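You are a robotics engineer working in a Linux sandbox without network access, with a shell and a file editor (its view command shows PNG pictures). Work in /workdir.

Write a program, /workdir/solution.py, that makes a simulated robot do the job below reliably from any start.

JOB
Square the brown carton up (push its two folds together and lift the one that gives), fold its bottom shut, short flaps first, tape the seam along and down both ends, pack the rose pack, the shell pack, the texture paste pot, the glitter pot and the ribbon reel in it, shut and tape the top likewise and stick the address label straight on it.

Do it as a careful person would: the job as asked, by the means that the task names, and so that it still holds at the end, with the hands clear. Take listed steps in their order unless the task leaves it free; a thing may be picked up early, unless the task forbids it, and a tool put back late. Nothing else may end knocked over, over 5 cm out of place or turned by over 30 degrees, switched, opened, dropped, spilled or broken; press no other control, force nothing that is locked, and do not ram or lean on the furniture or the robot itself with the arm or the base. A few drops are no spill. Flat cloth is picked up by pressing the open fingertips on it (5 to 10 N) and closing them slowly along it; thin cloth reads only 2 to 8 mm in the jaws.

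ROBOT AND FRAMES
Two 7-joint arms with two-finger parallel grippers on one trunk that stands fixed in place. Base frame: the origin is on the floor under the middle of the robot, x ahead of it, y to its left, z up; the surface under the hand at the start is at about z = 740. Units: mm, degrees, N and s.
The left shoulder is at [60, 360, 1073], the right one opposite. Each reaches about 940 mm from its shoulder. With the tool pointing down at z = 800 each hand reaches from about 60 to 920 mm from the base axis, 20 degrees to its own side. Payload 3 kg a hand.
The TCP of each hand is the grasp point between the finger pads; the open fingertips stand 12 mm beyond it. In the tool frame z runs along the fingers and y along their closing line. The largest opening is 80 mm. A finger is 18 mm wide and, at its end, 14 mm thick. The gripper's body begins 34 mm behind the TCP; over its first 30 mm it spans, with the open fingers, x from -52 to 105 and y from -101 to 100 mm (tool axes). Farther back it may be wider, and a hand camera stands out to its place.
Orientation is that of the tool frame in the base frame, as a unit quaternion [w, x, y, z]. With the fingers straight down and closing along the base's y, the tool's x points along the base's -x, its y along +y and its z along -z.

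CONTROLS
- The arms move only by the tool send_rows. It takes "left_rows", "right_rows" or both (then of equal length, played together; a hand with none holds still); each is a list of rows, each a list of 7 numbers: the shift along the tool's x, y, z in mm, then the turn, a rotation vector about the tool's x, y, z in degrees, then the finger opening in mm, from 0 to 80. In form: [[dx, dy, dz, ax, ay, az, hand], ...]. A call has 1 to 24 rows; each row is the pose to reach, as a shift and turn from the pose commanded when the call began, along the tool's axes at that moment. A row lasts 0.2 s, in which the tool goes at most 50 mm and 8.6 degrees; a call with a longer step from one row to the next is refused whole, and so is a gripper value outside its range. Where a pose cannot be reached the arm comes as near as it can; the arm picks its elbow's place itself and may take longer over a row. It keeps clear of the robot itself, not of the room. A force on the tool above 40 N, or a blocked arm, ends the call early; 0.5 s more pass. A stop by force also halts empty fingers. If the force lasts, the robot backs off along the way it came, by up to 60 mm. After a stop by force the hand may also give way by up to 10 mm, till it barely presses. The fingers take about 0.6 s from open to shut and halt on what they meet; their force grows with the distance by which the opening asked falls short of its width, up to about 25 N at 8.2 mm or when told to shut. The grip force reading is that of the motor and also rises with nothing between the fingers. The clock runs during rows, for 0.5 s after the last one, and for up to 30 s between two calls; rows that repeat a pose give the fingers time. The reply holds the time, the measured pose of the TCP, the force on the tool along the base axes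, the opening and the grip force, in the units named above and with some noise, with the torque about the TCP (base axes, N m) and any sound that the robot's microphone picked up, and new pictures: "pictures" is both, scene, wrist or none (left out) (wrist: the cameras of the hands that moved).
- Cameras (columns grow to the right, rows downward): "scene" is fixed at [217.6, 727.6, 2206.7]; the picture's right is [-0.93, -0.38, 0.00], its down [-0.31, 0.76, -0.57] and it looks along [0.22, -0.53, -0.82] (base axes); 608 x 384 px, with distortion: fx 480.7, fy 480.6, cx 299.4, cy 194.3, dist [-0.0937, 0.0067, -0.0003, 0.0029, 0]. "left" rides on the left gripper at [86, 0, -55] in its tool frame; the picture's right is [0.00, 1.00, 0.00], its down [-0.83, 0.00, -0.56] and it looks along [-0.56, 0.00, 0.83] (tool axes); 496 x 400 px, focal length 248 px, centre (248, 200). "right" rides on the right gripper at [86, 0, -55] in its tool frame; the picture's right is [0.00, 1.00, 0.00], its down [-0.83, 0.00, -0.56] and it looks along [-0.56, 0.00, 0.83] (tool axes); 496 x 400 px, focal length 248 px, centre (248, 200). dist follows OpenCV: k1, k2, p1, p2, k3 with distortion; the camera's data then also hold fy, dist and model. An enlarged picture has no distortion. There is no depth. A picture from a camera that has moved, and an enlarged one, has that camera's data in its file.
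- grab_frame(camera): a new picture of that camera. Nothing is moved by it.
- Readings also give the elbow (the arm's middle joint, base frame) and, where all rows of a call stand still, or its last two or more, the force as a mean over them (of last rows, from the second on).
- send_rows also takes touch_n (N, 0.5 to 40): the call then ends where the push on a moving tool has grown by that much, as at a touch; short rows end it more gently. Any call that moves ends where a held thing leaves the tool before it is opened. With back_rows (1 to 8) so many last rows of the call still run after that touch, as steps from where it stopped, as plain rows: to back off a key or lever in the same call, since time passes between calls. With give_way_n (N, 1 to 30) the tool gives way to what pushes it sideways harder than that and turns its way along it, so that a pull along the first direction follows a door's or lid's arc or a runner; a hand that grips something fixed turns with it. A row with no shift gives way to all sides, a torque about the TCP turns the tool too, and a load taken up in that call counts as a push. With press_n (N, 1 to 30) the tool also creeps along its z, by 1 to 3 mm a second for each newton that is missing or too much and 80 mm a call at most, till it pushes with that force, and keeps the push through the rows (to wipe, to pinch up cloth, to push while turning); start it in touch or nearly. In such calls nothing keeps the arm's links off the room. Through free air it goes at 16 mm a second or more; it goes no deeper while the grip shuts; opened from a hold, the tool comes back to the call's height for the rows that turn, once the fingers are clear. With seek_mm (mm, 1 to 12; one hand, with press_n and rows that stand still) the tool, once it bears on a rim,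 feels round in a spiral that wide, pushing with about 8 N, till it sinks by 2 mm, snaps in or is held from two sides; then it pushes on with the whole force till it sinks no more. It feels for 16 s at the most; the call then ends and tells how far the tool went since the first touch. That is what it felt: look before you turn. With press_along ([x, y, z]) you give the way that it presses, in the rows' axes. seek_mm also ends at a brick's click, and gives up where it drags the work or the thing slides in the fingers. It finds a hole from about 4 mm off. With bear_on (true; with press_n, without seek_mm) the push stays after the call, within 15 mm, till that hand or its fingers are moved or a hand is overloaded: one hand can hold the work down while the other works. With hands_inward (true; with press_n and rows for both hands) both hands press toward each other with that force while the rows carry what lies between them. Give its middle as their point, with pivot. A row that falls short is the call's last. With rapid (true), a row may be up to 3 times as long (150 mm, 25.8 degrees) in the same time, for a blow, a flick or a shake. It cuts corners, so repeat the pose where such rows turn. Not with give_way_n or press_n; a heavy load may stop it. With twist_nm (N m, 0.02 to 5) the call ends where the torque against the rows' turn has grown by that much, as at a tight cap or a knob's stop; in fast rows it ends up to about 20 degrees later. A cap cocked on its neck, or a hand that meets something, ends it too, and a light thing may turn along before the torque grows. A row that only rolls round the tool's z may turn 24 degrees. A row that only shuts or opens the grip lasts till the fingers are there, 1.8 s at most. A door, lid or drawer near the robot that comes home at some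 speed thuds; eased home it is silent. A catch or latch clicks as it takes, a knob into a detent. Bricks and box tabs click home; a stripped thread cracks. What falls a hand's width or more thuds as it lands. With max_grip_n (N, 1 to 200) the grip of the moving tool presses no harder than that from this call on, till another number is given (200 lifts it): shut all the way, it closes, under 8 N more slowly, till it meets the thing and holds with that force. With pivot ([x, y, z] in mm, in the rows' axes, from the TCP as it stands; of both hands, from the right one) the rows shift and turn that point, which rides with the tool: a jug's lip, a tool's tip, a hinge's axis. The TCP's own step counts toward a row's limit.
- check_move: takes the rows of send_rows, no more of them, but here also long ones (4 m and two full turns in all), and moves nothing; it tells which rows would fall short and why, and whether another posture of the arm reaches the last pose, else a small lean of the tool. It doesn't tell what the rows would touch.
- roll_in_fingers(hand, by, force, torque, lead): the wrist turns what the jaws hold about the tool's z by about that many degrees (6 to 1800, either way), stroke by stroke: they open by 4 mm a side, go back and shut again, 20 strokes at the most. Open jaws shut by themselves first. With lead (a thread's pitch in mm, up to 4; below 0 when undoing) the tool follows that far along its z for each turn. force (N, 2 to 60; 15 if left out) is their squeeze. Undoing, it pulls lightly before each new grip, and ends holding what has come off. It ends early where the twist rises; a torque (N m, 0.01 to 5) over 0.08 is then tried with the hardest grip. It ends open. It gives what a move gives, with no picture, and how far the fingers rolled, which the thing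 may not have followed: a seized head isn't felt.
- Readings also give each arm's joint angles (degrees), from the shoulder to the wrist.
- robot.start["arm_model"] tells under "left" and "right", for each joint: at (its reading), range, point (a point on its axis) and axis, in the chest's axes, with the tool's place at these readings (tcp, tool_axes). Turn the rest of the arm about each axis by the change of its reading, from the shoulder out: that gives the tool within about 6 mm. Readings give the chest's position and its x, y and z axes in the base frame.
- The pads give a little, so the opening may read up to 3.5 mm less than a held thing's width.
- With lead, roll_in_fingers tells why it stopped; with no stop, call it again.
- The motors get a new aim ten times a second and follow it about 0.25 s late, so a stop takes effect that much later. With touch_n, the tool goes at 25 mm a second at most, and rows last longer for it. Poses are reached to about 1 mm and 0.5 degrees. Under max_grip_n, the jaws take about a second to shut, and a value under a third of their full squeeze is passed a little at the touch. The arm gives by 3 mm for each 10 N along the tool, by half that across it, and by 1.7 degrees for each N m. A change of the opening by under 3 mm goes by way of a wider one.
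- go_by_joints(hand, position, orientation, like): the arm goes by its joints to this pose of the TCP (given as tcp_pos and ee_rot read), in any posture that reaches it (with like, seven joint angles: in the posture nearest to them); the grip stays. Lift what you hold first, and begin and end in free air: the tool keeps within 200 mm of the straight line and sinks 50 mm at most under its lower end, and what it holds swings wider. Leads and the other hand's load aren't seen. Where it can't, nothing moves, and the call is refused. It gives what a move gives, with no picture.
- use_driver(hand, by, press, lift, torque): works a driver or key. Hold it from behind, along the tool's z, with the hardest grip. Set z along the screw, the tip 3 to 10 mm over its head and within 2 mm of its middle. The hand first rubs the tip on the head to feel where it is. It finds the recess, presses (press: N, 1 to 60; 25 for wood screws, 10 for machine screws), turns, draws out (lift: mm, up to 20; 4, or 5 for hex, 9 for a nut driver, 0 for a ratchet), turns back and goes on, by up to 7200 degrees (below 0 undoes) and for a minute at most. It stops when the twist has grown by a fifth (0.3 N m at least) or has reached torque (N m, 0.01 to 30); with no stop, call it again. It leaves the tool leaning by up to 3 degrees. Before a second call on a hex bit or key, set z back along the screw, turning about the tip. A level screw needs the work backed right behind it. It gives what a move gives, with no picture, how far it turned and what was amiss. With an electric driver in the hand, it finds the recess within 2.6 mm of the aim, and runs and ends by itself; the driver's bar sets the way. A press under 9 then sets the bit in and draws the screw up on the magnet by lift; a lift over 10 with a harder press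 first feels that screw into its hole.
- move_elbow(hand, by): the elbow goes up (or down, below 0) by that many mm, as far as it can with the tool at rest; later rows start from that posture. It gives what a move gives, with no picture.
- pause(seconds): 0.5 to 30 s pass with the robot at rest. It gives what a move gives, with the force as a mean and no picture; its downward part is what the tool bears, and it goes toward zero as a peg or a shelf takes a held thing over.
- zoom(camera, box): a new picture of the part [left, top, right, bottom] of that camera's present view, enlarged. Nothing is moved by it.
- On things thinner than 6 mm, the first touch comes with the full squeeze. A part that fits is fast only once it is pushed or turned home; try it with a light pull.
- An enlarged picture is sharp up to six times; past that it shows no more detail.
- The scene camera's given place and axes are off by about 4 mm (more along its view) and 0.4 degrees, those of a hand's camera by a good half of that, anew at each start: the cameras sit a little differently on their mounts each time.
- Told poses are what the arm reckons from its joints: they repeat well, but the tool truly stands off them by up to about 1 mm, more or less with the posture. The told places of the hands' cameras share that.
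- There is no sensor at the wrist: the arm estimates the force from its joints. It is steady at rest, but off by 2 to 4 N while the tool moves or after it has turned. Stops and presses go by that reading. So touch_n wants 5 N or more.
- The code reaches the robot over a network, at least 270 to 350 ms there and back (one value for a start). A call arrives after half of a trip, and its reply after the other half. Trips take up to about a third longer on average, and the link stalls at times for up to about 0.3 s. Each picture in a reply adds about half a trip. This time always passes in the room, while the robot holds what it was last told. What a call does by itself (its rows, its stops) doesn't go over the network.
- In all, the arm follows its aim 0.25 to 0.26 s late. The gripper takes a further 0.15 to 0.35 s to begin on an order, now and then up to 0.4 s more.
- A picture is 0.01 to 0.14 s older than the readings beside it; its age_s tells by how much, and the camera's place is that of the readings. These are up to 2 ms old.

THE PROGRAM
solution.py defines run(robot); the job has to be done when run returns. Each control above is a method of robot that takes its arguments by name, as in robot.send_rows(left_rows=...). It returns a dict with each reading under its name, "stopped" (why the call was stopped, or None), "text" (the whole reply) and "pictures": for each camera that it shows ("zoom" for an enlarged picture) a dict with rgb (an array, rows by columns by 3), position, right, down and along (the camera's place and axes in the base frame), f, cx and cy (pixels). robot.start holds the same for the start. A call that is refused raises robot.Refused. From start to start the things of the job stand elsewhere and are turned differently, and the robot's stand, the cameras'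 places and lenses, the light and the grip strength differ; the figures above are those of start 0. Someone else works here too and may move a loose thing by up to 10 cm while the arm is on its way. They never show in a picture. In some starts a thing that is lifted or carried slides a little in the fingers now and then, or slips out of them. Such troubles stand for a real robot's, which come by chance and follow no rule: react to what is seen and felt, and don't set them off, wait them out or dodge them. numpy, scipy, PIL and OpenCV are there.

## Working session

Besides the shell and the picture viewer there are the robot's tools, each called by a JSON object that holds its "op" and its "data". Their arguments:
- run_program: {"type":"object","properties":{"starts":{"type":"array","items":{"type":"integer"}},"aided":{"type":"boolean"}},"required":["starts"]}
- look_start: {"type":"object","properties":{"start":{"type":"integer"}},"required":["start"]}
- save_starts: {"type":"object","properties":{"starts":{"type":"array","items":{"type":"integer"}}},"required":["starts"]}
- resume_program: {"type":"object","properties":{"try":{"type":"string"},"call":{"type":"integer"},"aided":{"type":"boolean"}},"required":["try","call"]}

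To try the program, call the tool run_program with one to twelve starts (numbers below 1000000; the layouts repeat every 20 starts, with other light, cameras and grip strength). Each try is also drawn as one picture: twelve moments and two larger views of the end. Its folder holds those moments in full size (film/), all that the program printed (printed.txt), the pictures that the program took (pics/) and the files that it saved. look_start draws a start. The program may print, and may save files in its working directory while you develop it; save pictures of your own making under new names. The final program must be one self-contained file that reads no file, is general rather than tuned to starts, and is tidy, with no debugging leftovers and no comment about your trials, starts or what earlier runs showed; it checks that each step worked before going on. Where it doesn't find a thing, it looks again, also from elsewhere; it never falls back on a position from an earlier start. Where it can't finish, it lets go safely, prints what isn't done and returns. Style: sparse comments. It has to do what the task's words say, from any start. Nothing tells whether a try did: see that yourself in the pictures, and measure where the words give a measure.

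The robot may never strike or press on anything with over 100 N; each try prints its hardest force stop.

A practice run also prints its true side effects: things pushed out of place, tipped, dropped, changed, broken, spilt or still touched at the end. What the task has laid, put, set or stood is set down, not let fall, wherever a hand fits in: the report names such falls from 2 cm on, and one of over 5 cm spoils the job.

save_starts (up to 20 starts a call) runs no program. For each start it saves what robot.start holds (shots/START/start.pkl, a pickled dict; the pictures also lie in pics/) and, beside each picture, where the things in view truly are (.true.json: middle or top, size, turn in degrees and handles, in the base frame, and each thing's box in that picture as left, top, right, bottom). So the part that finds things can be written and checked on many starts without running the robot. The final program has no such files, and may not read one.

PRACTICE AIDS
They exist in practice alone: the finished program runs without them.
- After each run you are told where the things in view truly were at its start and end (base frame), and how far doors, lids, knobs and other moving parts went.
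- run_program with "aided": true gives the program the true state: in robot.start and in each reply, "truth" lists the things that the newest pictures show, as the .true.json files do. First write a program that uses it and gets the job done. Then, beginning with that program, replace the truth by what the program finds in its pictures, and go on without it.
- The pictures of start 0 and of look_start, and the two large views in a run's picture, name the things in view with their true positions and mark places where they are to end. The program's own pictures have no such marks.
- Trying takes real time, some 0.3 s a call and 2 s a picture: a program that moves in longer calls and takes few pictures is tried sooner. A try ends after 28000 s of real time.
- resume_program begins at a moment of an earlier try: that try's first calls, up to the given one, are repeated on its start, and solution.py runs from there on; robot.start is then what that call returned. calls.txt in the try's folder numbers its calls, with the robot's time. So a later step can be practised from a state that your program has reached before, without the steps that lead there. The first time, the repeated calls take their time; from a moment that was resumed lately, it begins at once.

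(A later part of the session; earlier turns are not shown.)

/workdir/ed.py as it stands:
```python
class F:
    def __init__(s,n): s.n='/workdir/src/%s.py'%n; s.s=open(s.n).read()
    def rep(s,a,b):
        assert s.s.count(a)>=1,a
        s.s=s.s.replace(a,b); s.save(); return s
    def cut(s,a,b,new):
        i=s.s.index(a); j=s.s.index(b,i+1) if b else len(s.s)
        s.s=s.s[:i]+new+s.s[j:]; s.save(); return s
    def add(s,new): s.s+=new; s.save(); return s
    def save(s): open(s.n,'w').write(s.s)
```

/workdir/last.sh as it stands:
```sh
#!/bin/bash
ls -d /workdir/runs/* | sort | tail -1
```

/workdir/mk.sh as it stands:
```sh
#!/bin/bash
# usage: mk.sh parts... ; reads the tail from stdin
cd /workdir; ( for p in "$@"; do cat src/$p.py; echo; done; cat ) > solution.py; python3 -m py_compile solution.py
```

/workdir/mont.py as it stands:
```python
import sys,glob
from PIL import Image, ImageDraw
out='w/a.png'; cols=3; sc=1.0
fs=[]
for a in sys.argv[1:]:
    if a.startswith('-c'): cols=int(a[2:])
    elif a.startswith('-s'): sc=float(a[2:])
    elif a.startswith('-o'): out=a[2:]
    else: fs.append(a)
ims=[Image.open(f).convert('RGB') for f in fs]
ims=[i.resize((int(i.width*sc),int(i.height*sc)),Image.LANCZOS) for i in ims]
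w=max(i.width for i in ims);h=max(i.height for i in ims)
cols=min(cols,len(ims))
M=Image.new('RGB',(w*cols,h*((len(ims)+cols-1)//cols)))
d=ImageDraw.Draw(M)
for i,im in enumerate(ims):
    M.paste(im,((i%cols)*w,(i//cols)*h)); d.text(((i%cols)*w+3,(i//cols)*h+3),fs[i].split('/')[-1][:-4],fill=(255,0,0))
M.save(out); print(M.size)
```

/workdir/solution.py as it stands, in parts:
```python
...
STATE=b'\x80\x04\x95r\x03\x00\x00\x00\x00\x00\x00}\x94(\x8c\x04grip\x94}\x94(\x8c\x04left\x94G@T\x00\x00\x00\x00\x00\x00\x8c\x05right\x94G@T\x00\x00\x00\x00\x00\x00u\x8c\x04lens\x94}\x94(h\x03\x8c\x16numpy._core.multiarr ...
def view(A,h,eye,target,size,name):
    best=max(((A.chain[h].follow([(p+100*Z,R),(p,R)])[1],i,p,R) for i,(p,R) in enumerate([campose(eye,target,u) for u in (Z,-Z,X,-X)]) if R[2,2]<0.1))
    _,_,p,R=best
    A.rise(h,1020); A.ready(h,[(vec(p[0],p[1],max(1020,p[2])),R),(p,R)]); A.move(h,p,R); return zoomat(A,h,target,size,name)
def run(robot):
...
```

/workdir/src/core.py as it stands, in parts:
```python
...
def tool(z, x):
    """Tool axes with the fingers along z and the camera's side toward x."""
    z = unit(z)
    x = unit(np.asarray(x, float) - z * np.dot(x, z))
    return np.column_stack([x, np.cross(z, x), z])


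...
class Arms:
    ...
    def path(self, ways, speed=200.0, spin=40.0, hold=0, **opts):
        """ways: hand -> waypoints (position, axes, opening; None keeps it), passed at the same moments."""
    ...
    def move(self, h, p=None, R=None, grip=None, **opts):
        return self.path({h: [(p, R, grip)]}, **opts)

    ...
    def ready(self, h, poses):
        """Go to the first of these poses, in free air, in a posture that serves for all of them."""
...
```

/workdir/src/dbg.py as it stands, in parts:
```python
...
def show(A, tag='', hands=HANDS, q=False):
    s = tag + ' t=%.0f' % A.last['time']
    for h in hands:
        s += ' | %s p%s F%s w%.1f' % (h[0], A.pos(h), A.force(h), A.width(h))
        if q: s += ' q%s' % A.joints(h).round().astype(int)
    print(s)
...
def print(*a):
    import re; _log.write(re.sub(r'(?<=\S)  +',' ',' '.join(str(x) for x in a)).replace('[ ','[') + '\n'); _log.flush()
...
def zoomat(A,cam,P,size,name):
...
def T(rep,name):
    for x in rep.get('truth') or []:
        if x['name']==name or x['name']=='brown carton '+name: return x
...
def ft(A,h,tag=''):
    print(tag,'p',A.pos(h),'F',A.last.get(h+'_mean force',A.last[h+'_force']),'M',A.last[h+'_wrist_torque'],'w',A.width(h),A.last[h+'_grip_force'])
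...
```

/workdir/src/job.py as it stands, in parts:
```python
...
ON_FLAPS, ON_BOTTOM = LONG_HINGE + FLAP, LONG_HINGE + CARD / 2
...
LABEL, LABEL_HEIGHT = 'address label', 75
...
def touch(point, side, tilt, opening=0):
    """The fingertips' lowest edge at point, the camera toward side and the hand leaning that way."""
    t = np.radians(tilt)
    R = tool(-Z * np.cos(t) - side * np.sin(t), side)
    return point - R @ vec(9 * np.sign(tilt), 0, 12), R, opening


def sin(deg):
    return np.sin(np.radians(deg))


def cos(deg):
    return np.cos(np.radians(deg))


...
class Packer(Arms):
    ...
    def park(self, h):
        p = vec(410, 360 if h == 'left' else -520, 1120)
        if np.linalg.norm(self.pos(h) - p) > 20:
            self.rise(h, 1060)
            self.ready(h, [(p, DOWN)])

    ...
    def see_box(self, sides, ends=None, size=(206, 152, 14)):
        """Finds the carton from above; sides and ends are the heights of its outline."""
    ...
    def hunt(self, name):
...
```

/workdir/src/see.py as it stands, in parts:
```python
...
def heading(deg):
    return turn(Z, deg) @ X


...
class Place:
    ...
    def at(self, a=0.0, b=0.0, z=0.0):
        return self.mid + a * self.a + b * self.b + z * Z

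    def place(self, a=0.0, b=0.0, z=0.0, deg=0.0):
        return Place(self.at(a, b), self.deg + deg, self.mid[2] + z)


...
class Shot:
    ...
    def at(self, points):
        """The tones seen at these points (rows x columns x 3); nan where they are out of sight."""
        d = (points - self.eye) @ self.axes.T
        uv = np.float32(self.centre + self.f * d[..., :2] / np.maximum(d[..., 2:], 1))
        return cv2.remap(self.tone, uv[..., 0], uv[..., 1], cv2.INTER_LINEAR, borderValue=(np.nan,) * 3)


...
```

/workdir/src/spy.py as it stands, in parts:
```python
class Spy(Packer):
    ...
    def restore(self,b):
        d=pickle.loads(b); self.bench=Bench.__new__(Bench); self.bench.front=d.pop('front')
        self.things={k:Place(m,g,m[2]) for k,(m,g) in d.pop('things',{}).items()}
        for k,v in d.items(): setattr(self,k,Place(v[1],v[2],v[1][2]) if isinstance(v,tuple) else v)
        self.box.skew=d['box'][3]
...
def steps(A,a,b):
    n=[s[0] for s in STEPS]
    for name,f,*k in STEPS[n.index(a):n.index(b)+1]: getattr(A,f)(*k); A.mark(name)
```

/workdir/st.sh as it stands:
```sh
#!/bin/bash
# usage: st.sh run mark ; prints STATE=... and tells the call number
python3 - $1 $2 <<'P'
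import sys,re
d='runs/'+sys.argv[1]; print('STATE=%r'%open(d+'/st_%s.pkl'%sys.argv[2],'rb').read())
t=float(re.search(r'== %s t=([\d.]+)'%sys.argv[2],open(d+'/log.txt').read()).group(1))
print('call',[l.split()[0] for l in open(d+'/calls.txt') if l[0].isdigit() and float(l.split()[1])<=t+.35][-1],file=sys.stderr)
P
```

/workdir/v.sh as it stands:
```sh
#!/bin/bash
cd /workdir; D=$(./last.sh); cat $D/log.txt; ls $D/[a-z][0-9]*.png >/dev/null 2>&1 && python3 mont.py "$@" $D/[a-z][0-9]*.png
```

View /workdir/w/a.png

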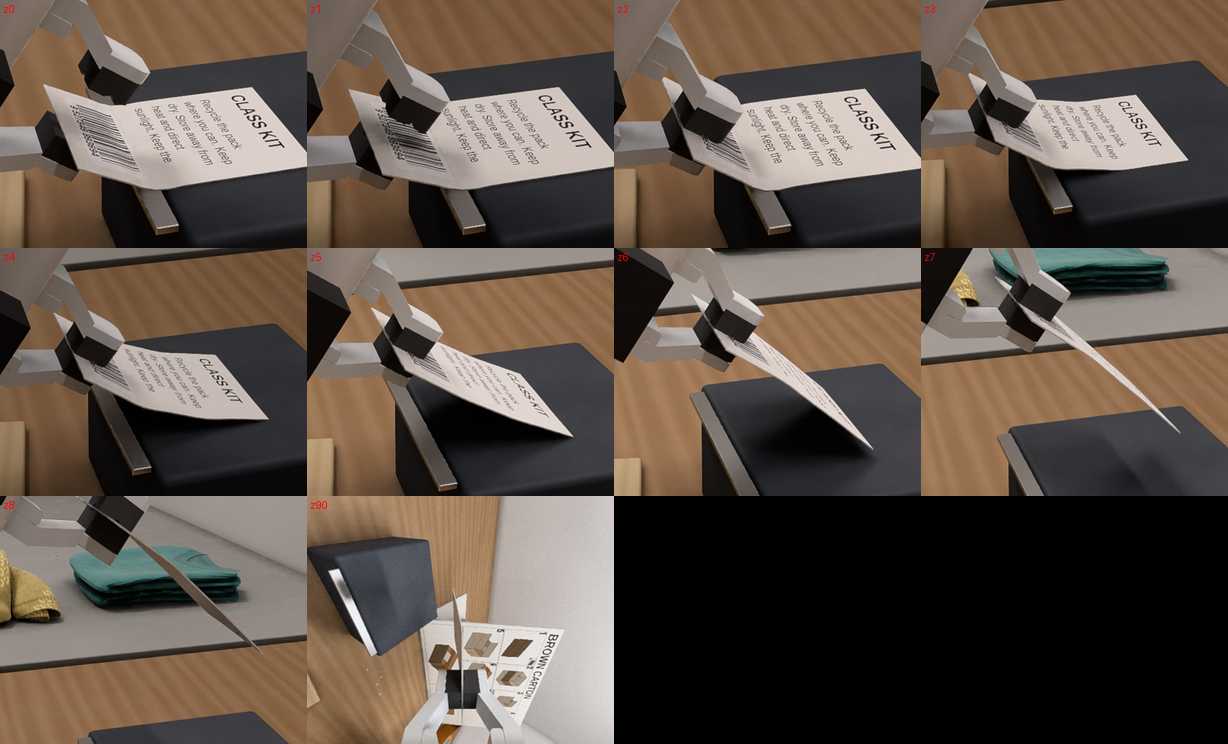

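```bash
cd /workdir && python3 - <<'E'
from ed import F
f=F('job')
f.add('''
    def label(self):
        def pinch(place, a, z, pitch, opening=None):
            R = tool(place.a * cos(pitch) - Z * sin(pitch), place.b)
            return place.at(a, 0, z) - 12 * R[:, 2], R, opening

        def dab(a, z, opening=0, bearing=-45, tilt=35):
            return touch(goal.at(a, 0, z), heading(goal.deg + bearing), tilt, opening)

        goal = self.box.place(-3, 33, 2 * ON_BOTTOM)
        sheet = self.hunt(LABEL)
        self.ready('left', [pinch(sheet, -70, 200, 35), pinch(sheet, -70, 0, 35), pinch(sheet, -12, 140, 35),
                            pinch(goal, 0, 110, 50), pinch(goal, -24, 11, 50)])
        self.move('left', *pinch(sheet, -70, 0, 35, 36))
        self.move('left', *pinch(sheet, -30, 0, 35), speed=40)
        self.path({'left': [pinch(sheet, -28, 7, 35, 20), pinch(sheet, -28, 8, 35, 5)]}, speed=20, hold=3)
        self.move('left', grip=0, hold=5, give_way_n=4); ft(self, 'left', 'shut'); self.spy('shut')
        self.path({'left': [pinch(sheet, a, z, 35) for a, z in ((-27, 14), (-24, 24), (-19, 36), (-13, 52))]}, speed=25)
        self.path({'left': [pinch(sheet, -12, 140, 35), pinch(goal, 2, 110, 50), pinch(goal, 2, 70, 50)]}, speed=150)
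        self.grip['right'] = 0
        self.ready('right', [dab(130, 130), dab(30, 0), dab(-30, 0, 0, -90, 10)])
        self.move('right', *dab(90, 30)); self.spy('over', 'z0')
        for k, (a, z) in enumerate(((2, 59), (-8, 50), (-17, 35), (-22.5, 21), (-24.5, 12.5))):
            self.move('left', *pinch(goal, a, z, 50), speed=25, hold=1); ft(self, 'left', 'lay'); self.spy('lay', 'z%d' % (k + 1))
        for a in (30, 5):
            self.path({'right': [dab(a, 12), dab(a, -3)]}, speed=40, hold=2); show(self)
            if a == 30:
                self.move('right', *dab(a, 12))
        self.spy('pressed', 'z6')
        self.move('left', *pinch(goal, -21, 16, 50, 10), hold=3); show(self)
        self.move('left', *pinch(goal, -55, 28, 50), speed=20); show(self); self.spy('off', 'z7')
        self.park('left')
        for a, opening in ((-22, 0), (-36, 0), (-15, 30), (15, 30)):
            self.path({'right': [(self.aim['right'][0] + 18 * Z,), dab(a, 15, opening, -90, 10), dab(a, -3, opening, -90, 10)]}, speed=50, hold=2); ft(self, 'right', 'dab')
        self.spy('dabbed', 'z8')
        self.see_box(105, size=(201, 145, 2)); self.spy('end', 'z9')
''')
f=F('spy')
f.rep("    def mark(","""    def spy(self,tag,name=None):
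        r=zoomat(self,'right',self.box.at(0,33,115),150,name) if name else self.robot.grab_frame(camera='left')
        x=T(r,LABEL)
        if x: print('   ',tag,x['centre'],x['yaw'],x['tilt'],x['foot_top_z'])
    def mark(""")
E
(./st.sh 044_start0 lab0; cat <<'E'
def run(robot):
    A=Spy(robot); A.restore(STATE); print(A.box.at(-3,33),A.box.deg); steps(A,'label','label')
E
) | ./mk.sh core kin see dbg job spy; rm w/a.png
```

```text
call 392
```

{"op": "resume_program", "data": {"try": "044_start0", "call": 392, "aided": true}}

```text
start 0: the program crashed; ended at 933 s after 39 calls; force stops 1, the hardest at 42 N; side effects: shell pack was let fall 2 cm into its place; picture: runs/048_start0/film.png
truly, at the start (base frame, mm): brown carton middle [626.0, -282.0, 742.0], turned -112.0 degrees; rose pack middle [578.0, 126.0, 761.0], turned -101.0 degrees; brown carton inside top [585.0, -265.0, 813.0], turned -112.0 degrees; shell pack middle [556.0, 9.0, 759.0], turned -101.0 degrees; texture paste pot middle [670.0, 129.0, 766.0], turned -101.0 degrees; glitter pot middle [655.0, 51.0, 765.0], turned -101.0 degrees; ribbon reel middle [640.0, -28.0, 759.0], turned -101.0 degrees; address label middle [756.0, 55.0, 815.0], turned -91.0 degrees; order board middle [611.0, 59.0, 743.0], turned -101.0 degrees; brown carton back bottom flap middle [494.0, -379.0, 751.0], turned to 0.0 degrees (shut 90.0, open 0.0); brown carton back wall middle [574.0, -412.0, 751.0], turned to 178.0 degrees (shut 90.0, open 0.0); brown carton front bottom flap middle [546.0, -250.0, 742.0], turned to 0.0 degrees (shut 90.0, open 0.0); brown carton left bottom flap middle [561.0, -223.0, 748.0], turned to 0.0 degrees (shut 90.0, open 0.0); brown carton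 back top flap middle [654.0, -444.0, 751.0], turned to 0.0 degrees (shut 90.0, open 0.0); brown carton left wall middle [637.0, -254.0, 748.0], turned to 2.0 degrees (shut 90.0, open 0.0); label feeder middle [794.0, 54.0, 777.0], turned -91.0 degrees
truly, at the end (base frame, mm): brown carton middle [558.0, -341.0, 792.0], turned -167.0 degrees; address label middle [530.0, -240.0, 845.0], turned -78.0 degrees; brown carton left top flap middle [604.0, -259.0, 839.0], turned to 89.7 degrees (shut 90.0, open 0.0); brown carton front top flap middle [550.0, -306.0, 843.0], turned to 89.9 degrees (shut 90.0, open 0.0); brown carton back top flap middle [528.0, -237.0, 843.0], turned to 89.9 degrees (shut 90.0, open 0.0); brown carton right top flap middle [474.0, -285.0, 839.0], turned to 89.7 degrees (shut 90.0, open 0.0); brown carton left wall middle [638.0, -249.0, 792.0], turned to 87.6 degrees (shut 90.0, open 0.0); brown carton back wall middle [521.0, -202.0, 792.0], turned to 92.4 degrees (shut 90.0, open 0.0); brown carton right wall middle [440.0, -294.0, 792.0], turned to 87.6 degrees (shut 90.0, open 0.0); carton leaflet middle [939.0, -261.0, 873.0], turned -95.0 degrees; order board middle [611.0, 59.0, 743.0], turned -101.0 degrees; label feeder middle [794.0, 54.0, 777.0], turned -91.0 degrees
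truly, parts that move: brown carton back bottom flap turns from 90 (shut) to 0 (open) degrees: 0 at the start, 0 to 0 on the way, 0 at the end; brown carton back wall turns from 90 (shut) to 0 (open) degrees: 178 at the start, 92.3 to 178 on the way, 92.4 at the end; brown carton front bottom flap turns from 90 (shut) to 0 (open) degrees: 0 at the start, 0 to 0 on the way, 0 at the end; brown carton left bottom flap turns from 90 (shut) to 0 (open) degrees: 0 at the start, 0 to 0 on the way, 0 at the end; brown carton back top flap turns from 90 (shut) to 0 (open) degrees: 0 at the start, 0 to 90 on the way, 89.9 at the end; brown carton left wall turns from 90 (shut) to 0 (open) degrees: 2 at the start, 2 to 87.7 on the way, 87.6 at the end; brown carton right top flap turns from 90 (shut) to 0 (open) degrees: 89.7 at the start, 89.7 to 89.7 on the way, 89.7 at the end; brown carton left top flap turns from 90 (shut) to 0 (open) degrees: 89.7 at the start, 89.7 to 89.7 on the way, 89.7 at the end
Traceback (most recent call last):
  File "solution.py", line 1176, in run
    A=Spy(robot); A.restore(STATE); print(A.box.at(-3,33),A.box.deg); steps(A,'label','label')
                                                                      ~~~~~^^^^^^^^^^^^^^^^^^^
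  File "solution.py", line 1172, in steps
    for name,f,*k in STEPS[n.index(a):n.index(b)+1]: getattr(A,f)(*k); A.mark(name)
                                                     ~~~~~~~~~~~~^^^^
  File "solution.py", line 1141, in label
    self.see_box(105, size=(201, 145, 2)); self.spy('end', 'z9')
    ~~~~~~~~~~~~^^^^^^^^^^^^^^^^^^^^^^^^^
  File "solution.py", line 1153, in see_box
    r=super().see_box(*a,**k); tell(self.rep,'p%d'%self.count,r); return r
  File "solution.py", line 720, in see_box
    box = find_box(self.peer('right', self.box.at(z=sides + height)), self.box, within, size, sides, ends or (sides, sides))
                   ~~~~~~~~~^^^^^^^^^^^^^^^^^^^^^^^^^^^^^^^^^^^^^^^^
  File "solution.py", line 682, in peer
    self.ready(h, [(p, R)])
    ~~~~~~~~~~^^^^^^^^^^^^^
  File "solution.py", line 128, in ready
    self.move(h, *poses[0][:2], speed=240)
    ~~~~~~~~~^^^^^^^^^^^^^^^^^^^^^^^^^^^^^
  File "solution.py", line 113, in move
    return self.path({h: [(p, R, grip)]}, **opts)
           ~~~~~~~~~^^^^^^^^^^^^^^^^^^^^^^^^^^^^^
  File "solution.py", line 110, in path
    return self.play(tracks, **opts)
           ~~~~~~~~~^^^^^^^^^^^^^^^^
  File "solution.py", line 84, in play
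    if why and 'limit' in why: raise Stuck(why)
                               ^^^^^^^^^^^^^^^^
<run_path>.Stuck: stopped in row 10 (right hand): the force on the tool passed its limit at 42 N (the readings are from after the stop) (hand on the other arm); the commanded pose is now the measured one
```

```bash
cd /workdir && ./v.sh -c5 -s0.52
```

```text
[542.3 -237.5 740. ] 13.500000000000004
shut p [718.6 54.1 830.2] F [-0.18, -0.4, 2.08] M [0.19, -0.16, 0.12] w 0.4 25.0
    shut [759.0, 55.0, 824.0] -91.0 0 [815.0, 833.0]
    over [559.0, -232.0, 889.0] -77.0 55 [853.0, 926.0]
lay p [534.9 -238.6 912.1] F [-1.5, -0.1, 2.2] M [0.07, 0.17, 0.22] w 0.4 25.2
    lay [561.0, -232.0, 880.0] -77.0 52 [845.0, 915.0]
lay p [525.8 -240.8 903.2] F [-0.7, -1.8, 1.6] M [0.12, 0.14, 0.3] w 0.4 24.5
    lay [556.0, -233.0, 876.0] -77.0 42 [845.0, 906.0]
lay p [516.7 -242.1 887.8] F [-0.4, -1.6, 2.5] M [0.17, 0.14, 0.39] w 0.4 24.7
    lay [551.0, -233.0, 868.0] -77.0 29 [845.0, 891.0]
lay p [511.2 -244. 874. ] F [-0.5, 0.4, 1.0] M [0.05, 0.17, 0.19] w 0.4 24.7
    lay [547.0, -235.0, 861.0] -77.0 17 [845.0, 877.0]
lay p [509.3 -243.7 865.7] F [-0.6, 0.3, 1.5] M [-0.01, 0.03, 0.21] w 0.4 24.9
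    lay [546.0, -234.0, 857.0] -77.0 0 [845.0, 868.0]
 t=908 | l p[508.8 -243.6 865.8] F[-2.7 0.2 0.9] w0.4 | r p[569.9 -230.4 860.6] F[-6.7 -1.4 10. ] w0.0
 t=912 | l p[499.6 -247.7 865.9] F[-18.7 -2.4 2.5] w0.4 | r p[550.6 -236.7 860.8] F[12.8 1. 2.6] w0.0
    pressed [537.0, -239.0, 857.0] -78.0 1 [845.0, 869.0]
 t=914 | l p[502.4 -247.7 869.2] F[-20.2 -0.8 1. ] w10.3 | r p[551.8 -237. 861.2] F[15. 1.2 2.8] w0.0
 t=917 | l p[479. -251.6 881.2] F[-1.2 0.4 2.1] w10.3 | r p[548.7 -236.9 860.6] F[2. -1.2 5.5] w0.0
    off [532.0, -240.0, 846.0] -78.0 3 [845.0, 847.0]
   note: left hand out of reach, approached as far as the arm can: row 4 (row 4: the arm would meet the other arm; short by 4.0 mm and 0.0 degrees)
   note: left hand out of reach, approached as far as the arm can: row 1 (row 1: the arm would meet the other arm; short by 46.0 mm and 6.0 degrees)
   note: right hand out of reach, approached as far as the arm can: row 3 (row 3: the arm would meet the other arm; short by 4.0 mm and 7.0 degrees)
dab p [545.1 -236.5 873.4] F [-1.8, -1.8, -3.3] M [0.49, -0.11, 0.02] w 0.0 17.8
   note: right hand out of reach, approached as far as the arm can: row 3 (row 3: the arm would meet the other arm; short by 6.0 mm and 7.0 degrees)
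dab p [544.9 -236.3 891.3] F [-2.9, -0.9, -3.8] M [0.52, -0.23, 0.1] w 0.0 17.6
   note: right hand out of reach, approached as far as the arm can: row 3 (row 3: the arm would meet the other arm; short by 5.0 mm and 6.0 degrees)
dab p [544.5 -236.5 908.6] F [-1.5, -0.7, -3.3] M [0.47, -0.15, 0.03] w 30.0 0.0
   note: right hand out of reach, approached as far as the arm can: row 3 (row 3: the arm would meet the other arm; short by 4.0 mm and 4.0 degrees)
dab p [544.8 -235.8 923.6] F [-1.1, -1.3, -3.2] M [0.49, -0.13, 0.1] w 30.0 0.1
    dabbed [530.0, -240.0, 845.0] -78.0 0 [845.0, 845.0]
   note: stopped in row 10 (right hand): the force on the tool passed its limit at 42 N (the readings are from after the stop) (hand on the other arm); the commanded pose is now the measured one
(1285, 416)
```

View /workdir/w/a.png

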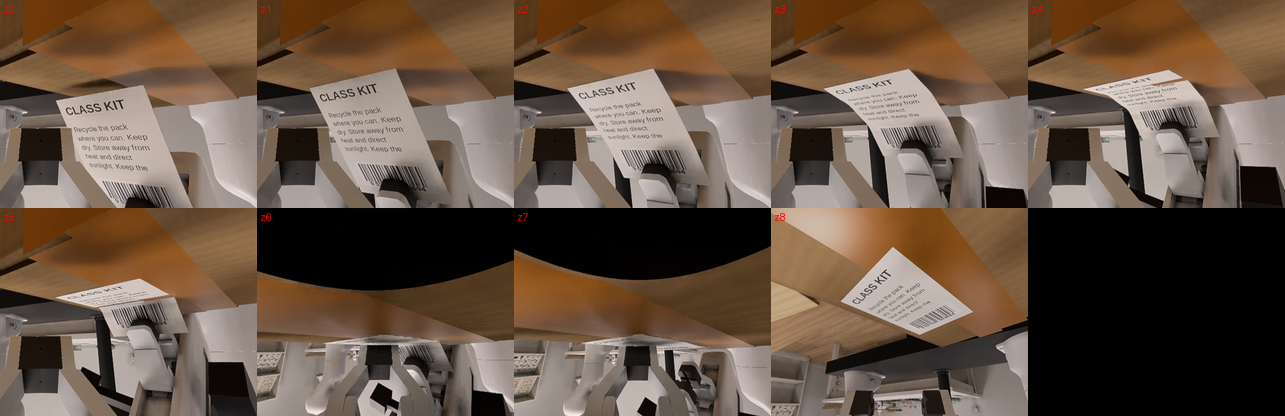

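```bash
cd /workdir; ls; wc -l src/*.py; cat mk.sh st.sh v.sh pv.sh end.sh; cat src/core.py
```

```text
__pycache__
ed.py
end.sh
last.sh
lay.py
mk.sh
mont.py
off.py
offv.py
pics
pv.sh
runs
shots
solution.py
src
st.sh
start0
sv
tools.py
v.sh
w
  130 src/core.py
  122 src/dbg.py
  543 src/job.py
   61 src/kin.py
  281 src/see.py
   30 src/spy.py
 1167 total
#!/bin/bash
# usage: mk.sh parts... ; reads the tail from stdin
cd /workdir; ( for p in "$@"; do cat src/$p.py; echo; done; cat ) > solution.py; python3 -m py_compile solution.py
#!/bin/bash
# usage: st.sh run mark ; prints STATE=... and tells the call number
python3 - $1 $2 <<'P'
import sys,re
d='runs/'+sys.argv[1]; print('STATE=%r'%open(d+'/st_%s.pkl'%sys.argv[2],'rb').read())
t=float(re.search(r'== %s t=([\d.]+)'%sys.argv[2],open(d+'/log.txt').read()).group(1))
print('call',[l.split()[0] for l in open(d+'/calls.txt') if l[0].isdigit() and float(l.split()[1])<=t+.35][-1],file=sys.stderr)
P
#!/bin/bash
cd /workdir; D=$(./last.sh); cat $D/log.txt; ls $D/[a-z][0-9]*.png >/dev/null 2>&1 && python3 mont.py "$@" $D/[a-z][0-9]*.png
#!/bin/bash
# usage: pv.sh [-d run] cols n n n
cd /workdir; D=$(./last.sh); if [ "$1" = -d ]; then D=runs/$2; shift 2; fi
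python3 - $D "$@" <<'P'
import sys
exec(open('/workdir/offv.py').read())
c=int(sys.argv[2]); k=min(1,1100/496/c)
sheet([cv2.resize(load('%s/p%02d.pkl'%(sys.argv[1],int(n)))['rgb'],None,fx=k,fy=k,interpolation=cv2.INTER_AREA) for n in sys.argv[3:]],c)
P
#!/bin/bash
cd /workdir; python3 -c "
from PIL import Image
Image.open('${1:-$(./last.sh)}/film.png').crop((0,600,1280,1000)).save('w/a.png')"
import numpy as np
import cv2
from scipy.ndimage import gaussian_filter1d
from scipy.spatial.transform import Rotation as Rot

X, Y, Z = np.eye(3)
HANDS = ('left', 'right')


def vec(*a):
    return np.array(a, float)


def unit(v):
    v = np.asarray(v, float)
    return v / np.linalg.norm(v)


def turn(axis, deg):
    return Rot.from_rotvec(unit(axis) * np.radians(deg)).as_matrix()


def rotvec(R):
    return np.degrees(Rot.from_matrix(R).as_rotvec())


def tool(z, x):
    """Tool axes with the fingers along z and the camera's side toward x."""
    z = unit(z)
    x = unit(np.asarray(x, float) - z * np.dot(x, z))
    return np.column_stack([x, np.cross(z, x), z])


def quat(R):
    q = Rot.from_matrix(R).as_quat()
    return [float(q[3]), float(q[0]), float(q[1]), float(q[2])]


DOWN = tool(-Z, -X)


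class Arms:
    def __init__(self, robot):
        self.robot = robot
        self.last = robot.start
        self.aim = {h: self.pose(h) for h in HANDS}
        self.chain = {h: Chain(first_reply(robot), h) for h in HANDS}
        self.grip = {h: 80.0 if self.width(h) > 78 else self.width(h) for h in HANDS}

    def pose(self, h):
        w, x, y, z = self.last[h + '_ee_rot']
        return np.array(self.last[h + '_tcp_pos'], float), Rot.from_quat([x, y, z, w]).as_matrix()

    def pos(self, h):
        return self.pose(h)[0]

    def force(self, h):
        return np.array(self.last.get(h + '_mean force', self.last[h + '_force']), float)

    def width(self, h):
        return float(self.last[h + '_grip_width'])

    def joints(self, h):
        return np.array(self.last[h + '_joint angles'], float)

    def play(self, tracks, **opts):
        """tracks: hand -> list of (position, axes, opening), one for each row."""
        n = len(next(iter(tracks.values())))
        for a in range(0, n, 24):
            args = {}
            for h, track in tracks.items():
                p0, R0 = self.aim[h]
                args[h + '_rows'] = [[*map(float, R0.T @ (p - p0)), *map(float, rotvec(R0.T @ R)), float(g)]
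                                     for p, R, g in track[a:a + 24]]
            self.last = self.robot.send_rows(**args, **opts)
            for h, track in tracks.items():
                p, R, g = track[a:a + 24][-1]
                self.aim[h], self.grip[h] = (p, R), g
            why = self.last['stopped'] or ('out of reach' in self.last['text'] and 'out of reach')
            if why or 'press_n' in opts:
                for h in tracks:
                    self.aim[h] = self.pose(h)
            note(self.last)
            if why and 'limit' in why: raise Stuck(why)
            if why:
                return why
        return None

    def path(self, ways, speed=200.0, spin=40.0, hold=0, **opts):
        """ways: hand -> waypoints (position, axes, opening; None keeps it), passed at the same moments."""
        now = {h: (*self.aim[h], self.grip[h]) for h in ways}
        tracks = {h: [] for h in ways}
        for k in range(len(next(iter(ways.values())))):
            nxt = {}
            for h, way in ways.items():
                w = tuple(way[k]) + (None,) * (3 - len(way[k]))
                nxt[h] = tuple(a if b is None else np.asarray(b, float) for a, b in zip(now[h], w))
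            n = 1
            for h in ways:
                n = max(n, int(np.ceil(np.linalg.norm(nxt[h][0] - now[h][0]) / (0.2 * speed) - 1e-6)),
                        int(np.ceil(np.linalg.norm(rotvec(now[h][1].T @ nxt[h][1])) / (0.2 * spin) - 1e-6)))
            for h in ways:
                (p0, R0, _), (p1, R1, g) = now[h], nxt[h]
                r = Rot.from_matrix(R0.T @ R1).as_rotvec()
                tracks[h] += [(p0 + (p1 - p0) * i / n, R0 @ Rot.from_rotvec(r * i / n).as_matrix(), float(g))
                              for i in range(1, n + 1)]
            now = nxt
        for h in ways:
            tracks[h] += [tracks[h][-1]] * hold
        return self.play(tracks, **opts)

    def move(self, h, p=None, R=None, grip=None, **opts):
        return self.path({h: [(p, R, grip)]}, **opts)

    def jump(self, h, p, R, like=None):
        extra = {} if like is None else {'like': [float(a) for a in like]}
        self.last = self.robot.go_by_joints(hand=h, position=[float(a) for a in p], orientation=quat(R), **extra)
        self.aim[h] = self.pose(h)
        return self.last['stopped']

    def ready(self, h, poses):
        """Go to the first of these poses, in free air, in a posture that serves for all of them."""
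        q, best, _ = self.chain[h].follow(poses)
        _, spare, _ = self.chain[h].follow([self.pose(h)] + list(poses), self.joints(h)[None])
        self.aim[h] = self.pose(h)
        if best < 5: print('   TIGHT', h, round(best), poses[0][0])
        if spare >= min(best - 2, 10) and spare > 0:
            self.move(h, *poses[0][:2], speed=240)
        else:
            self.jump(h, *poses[0][:2], like=q)
```

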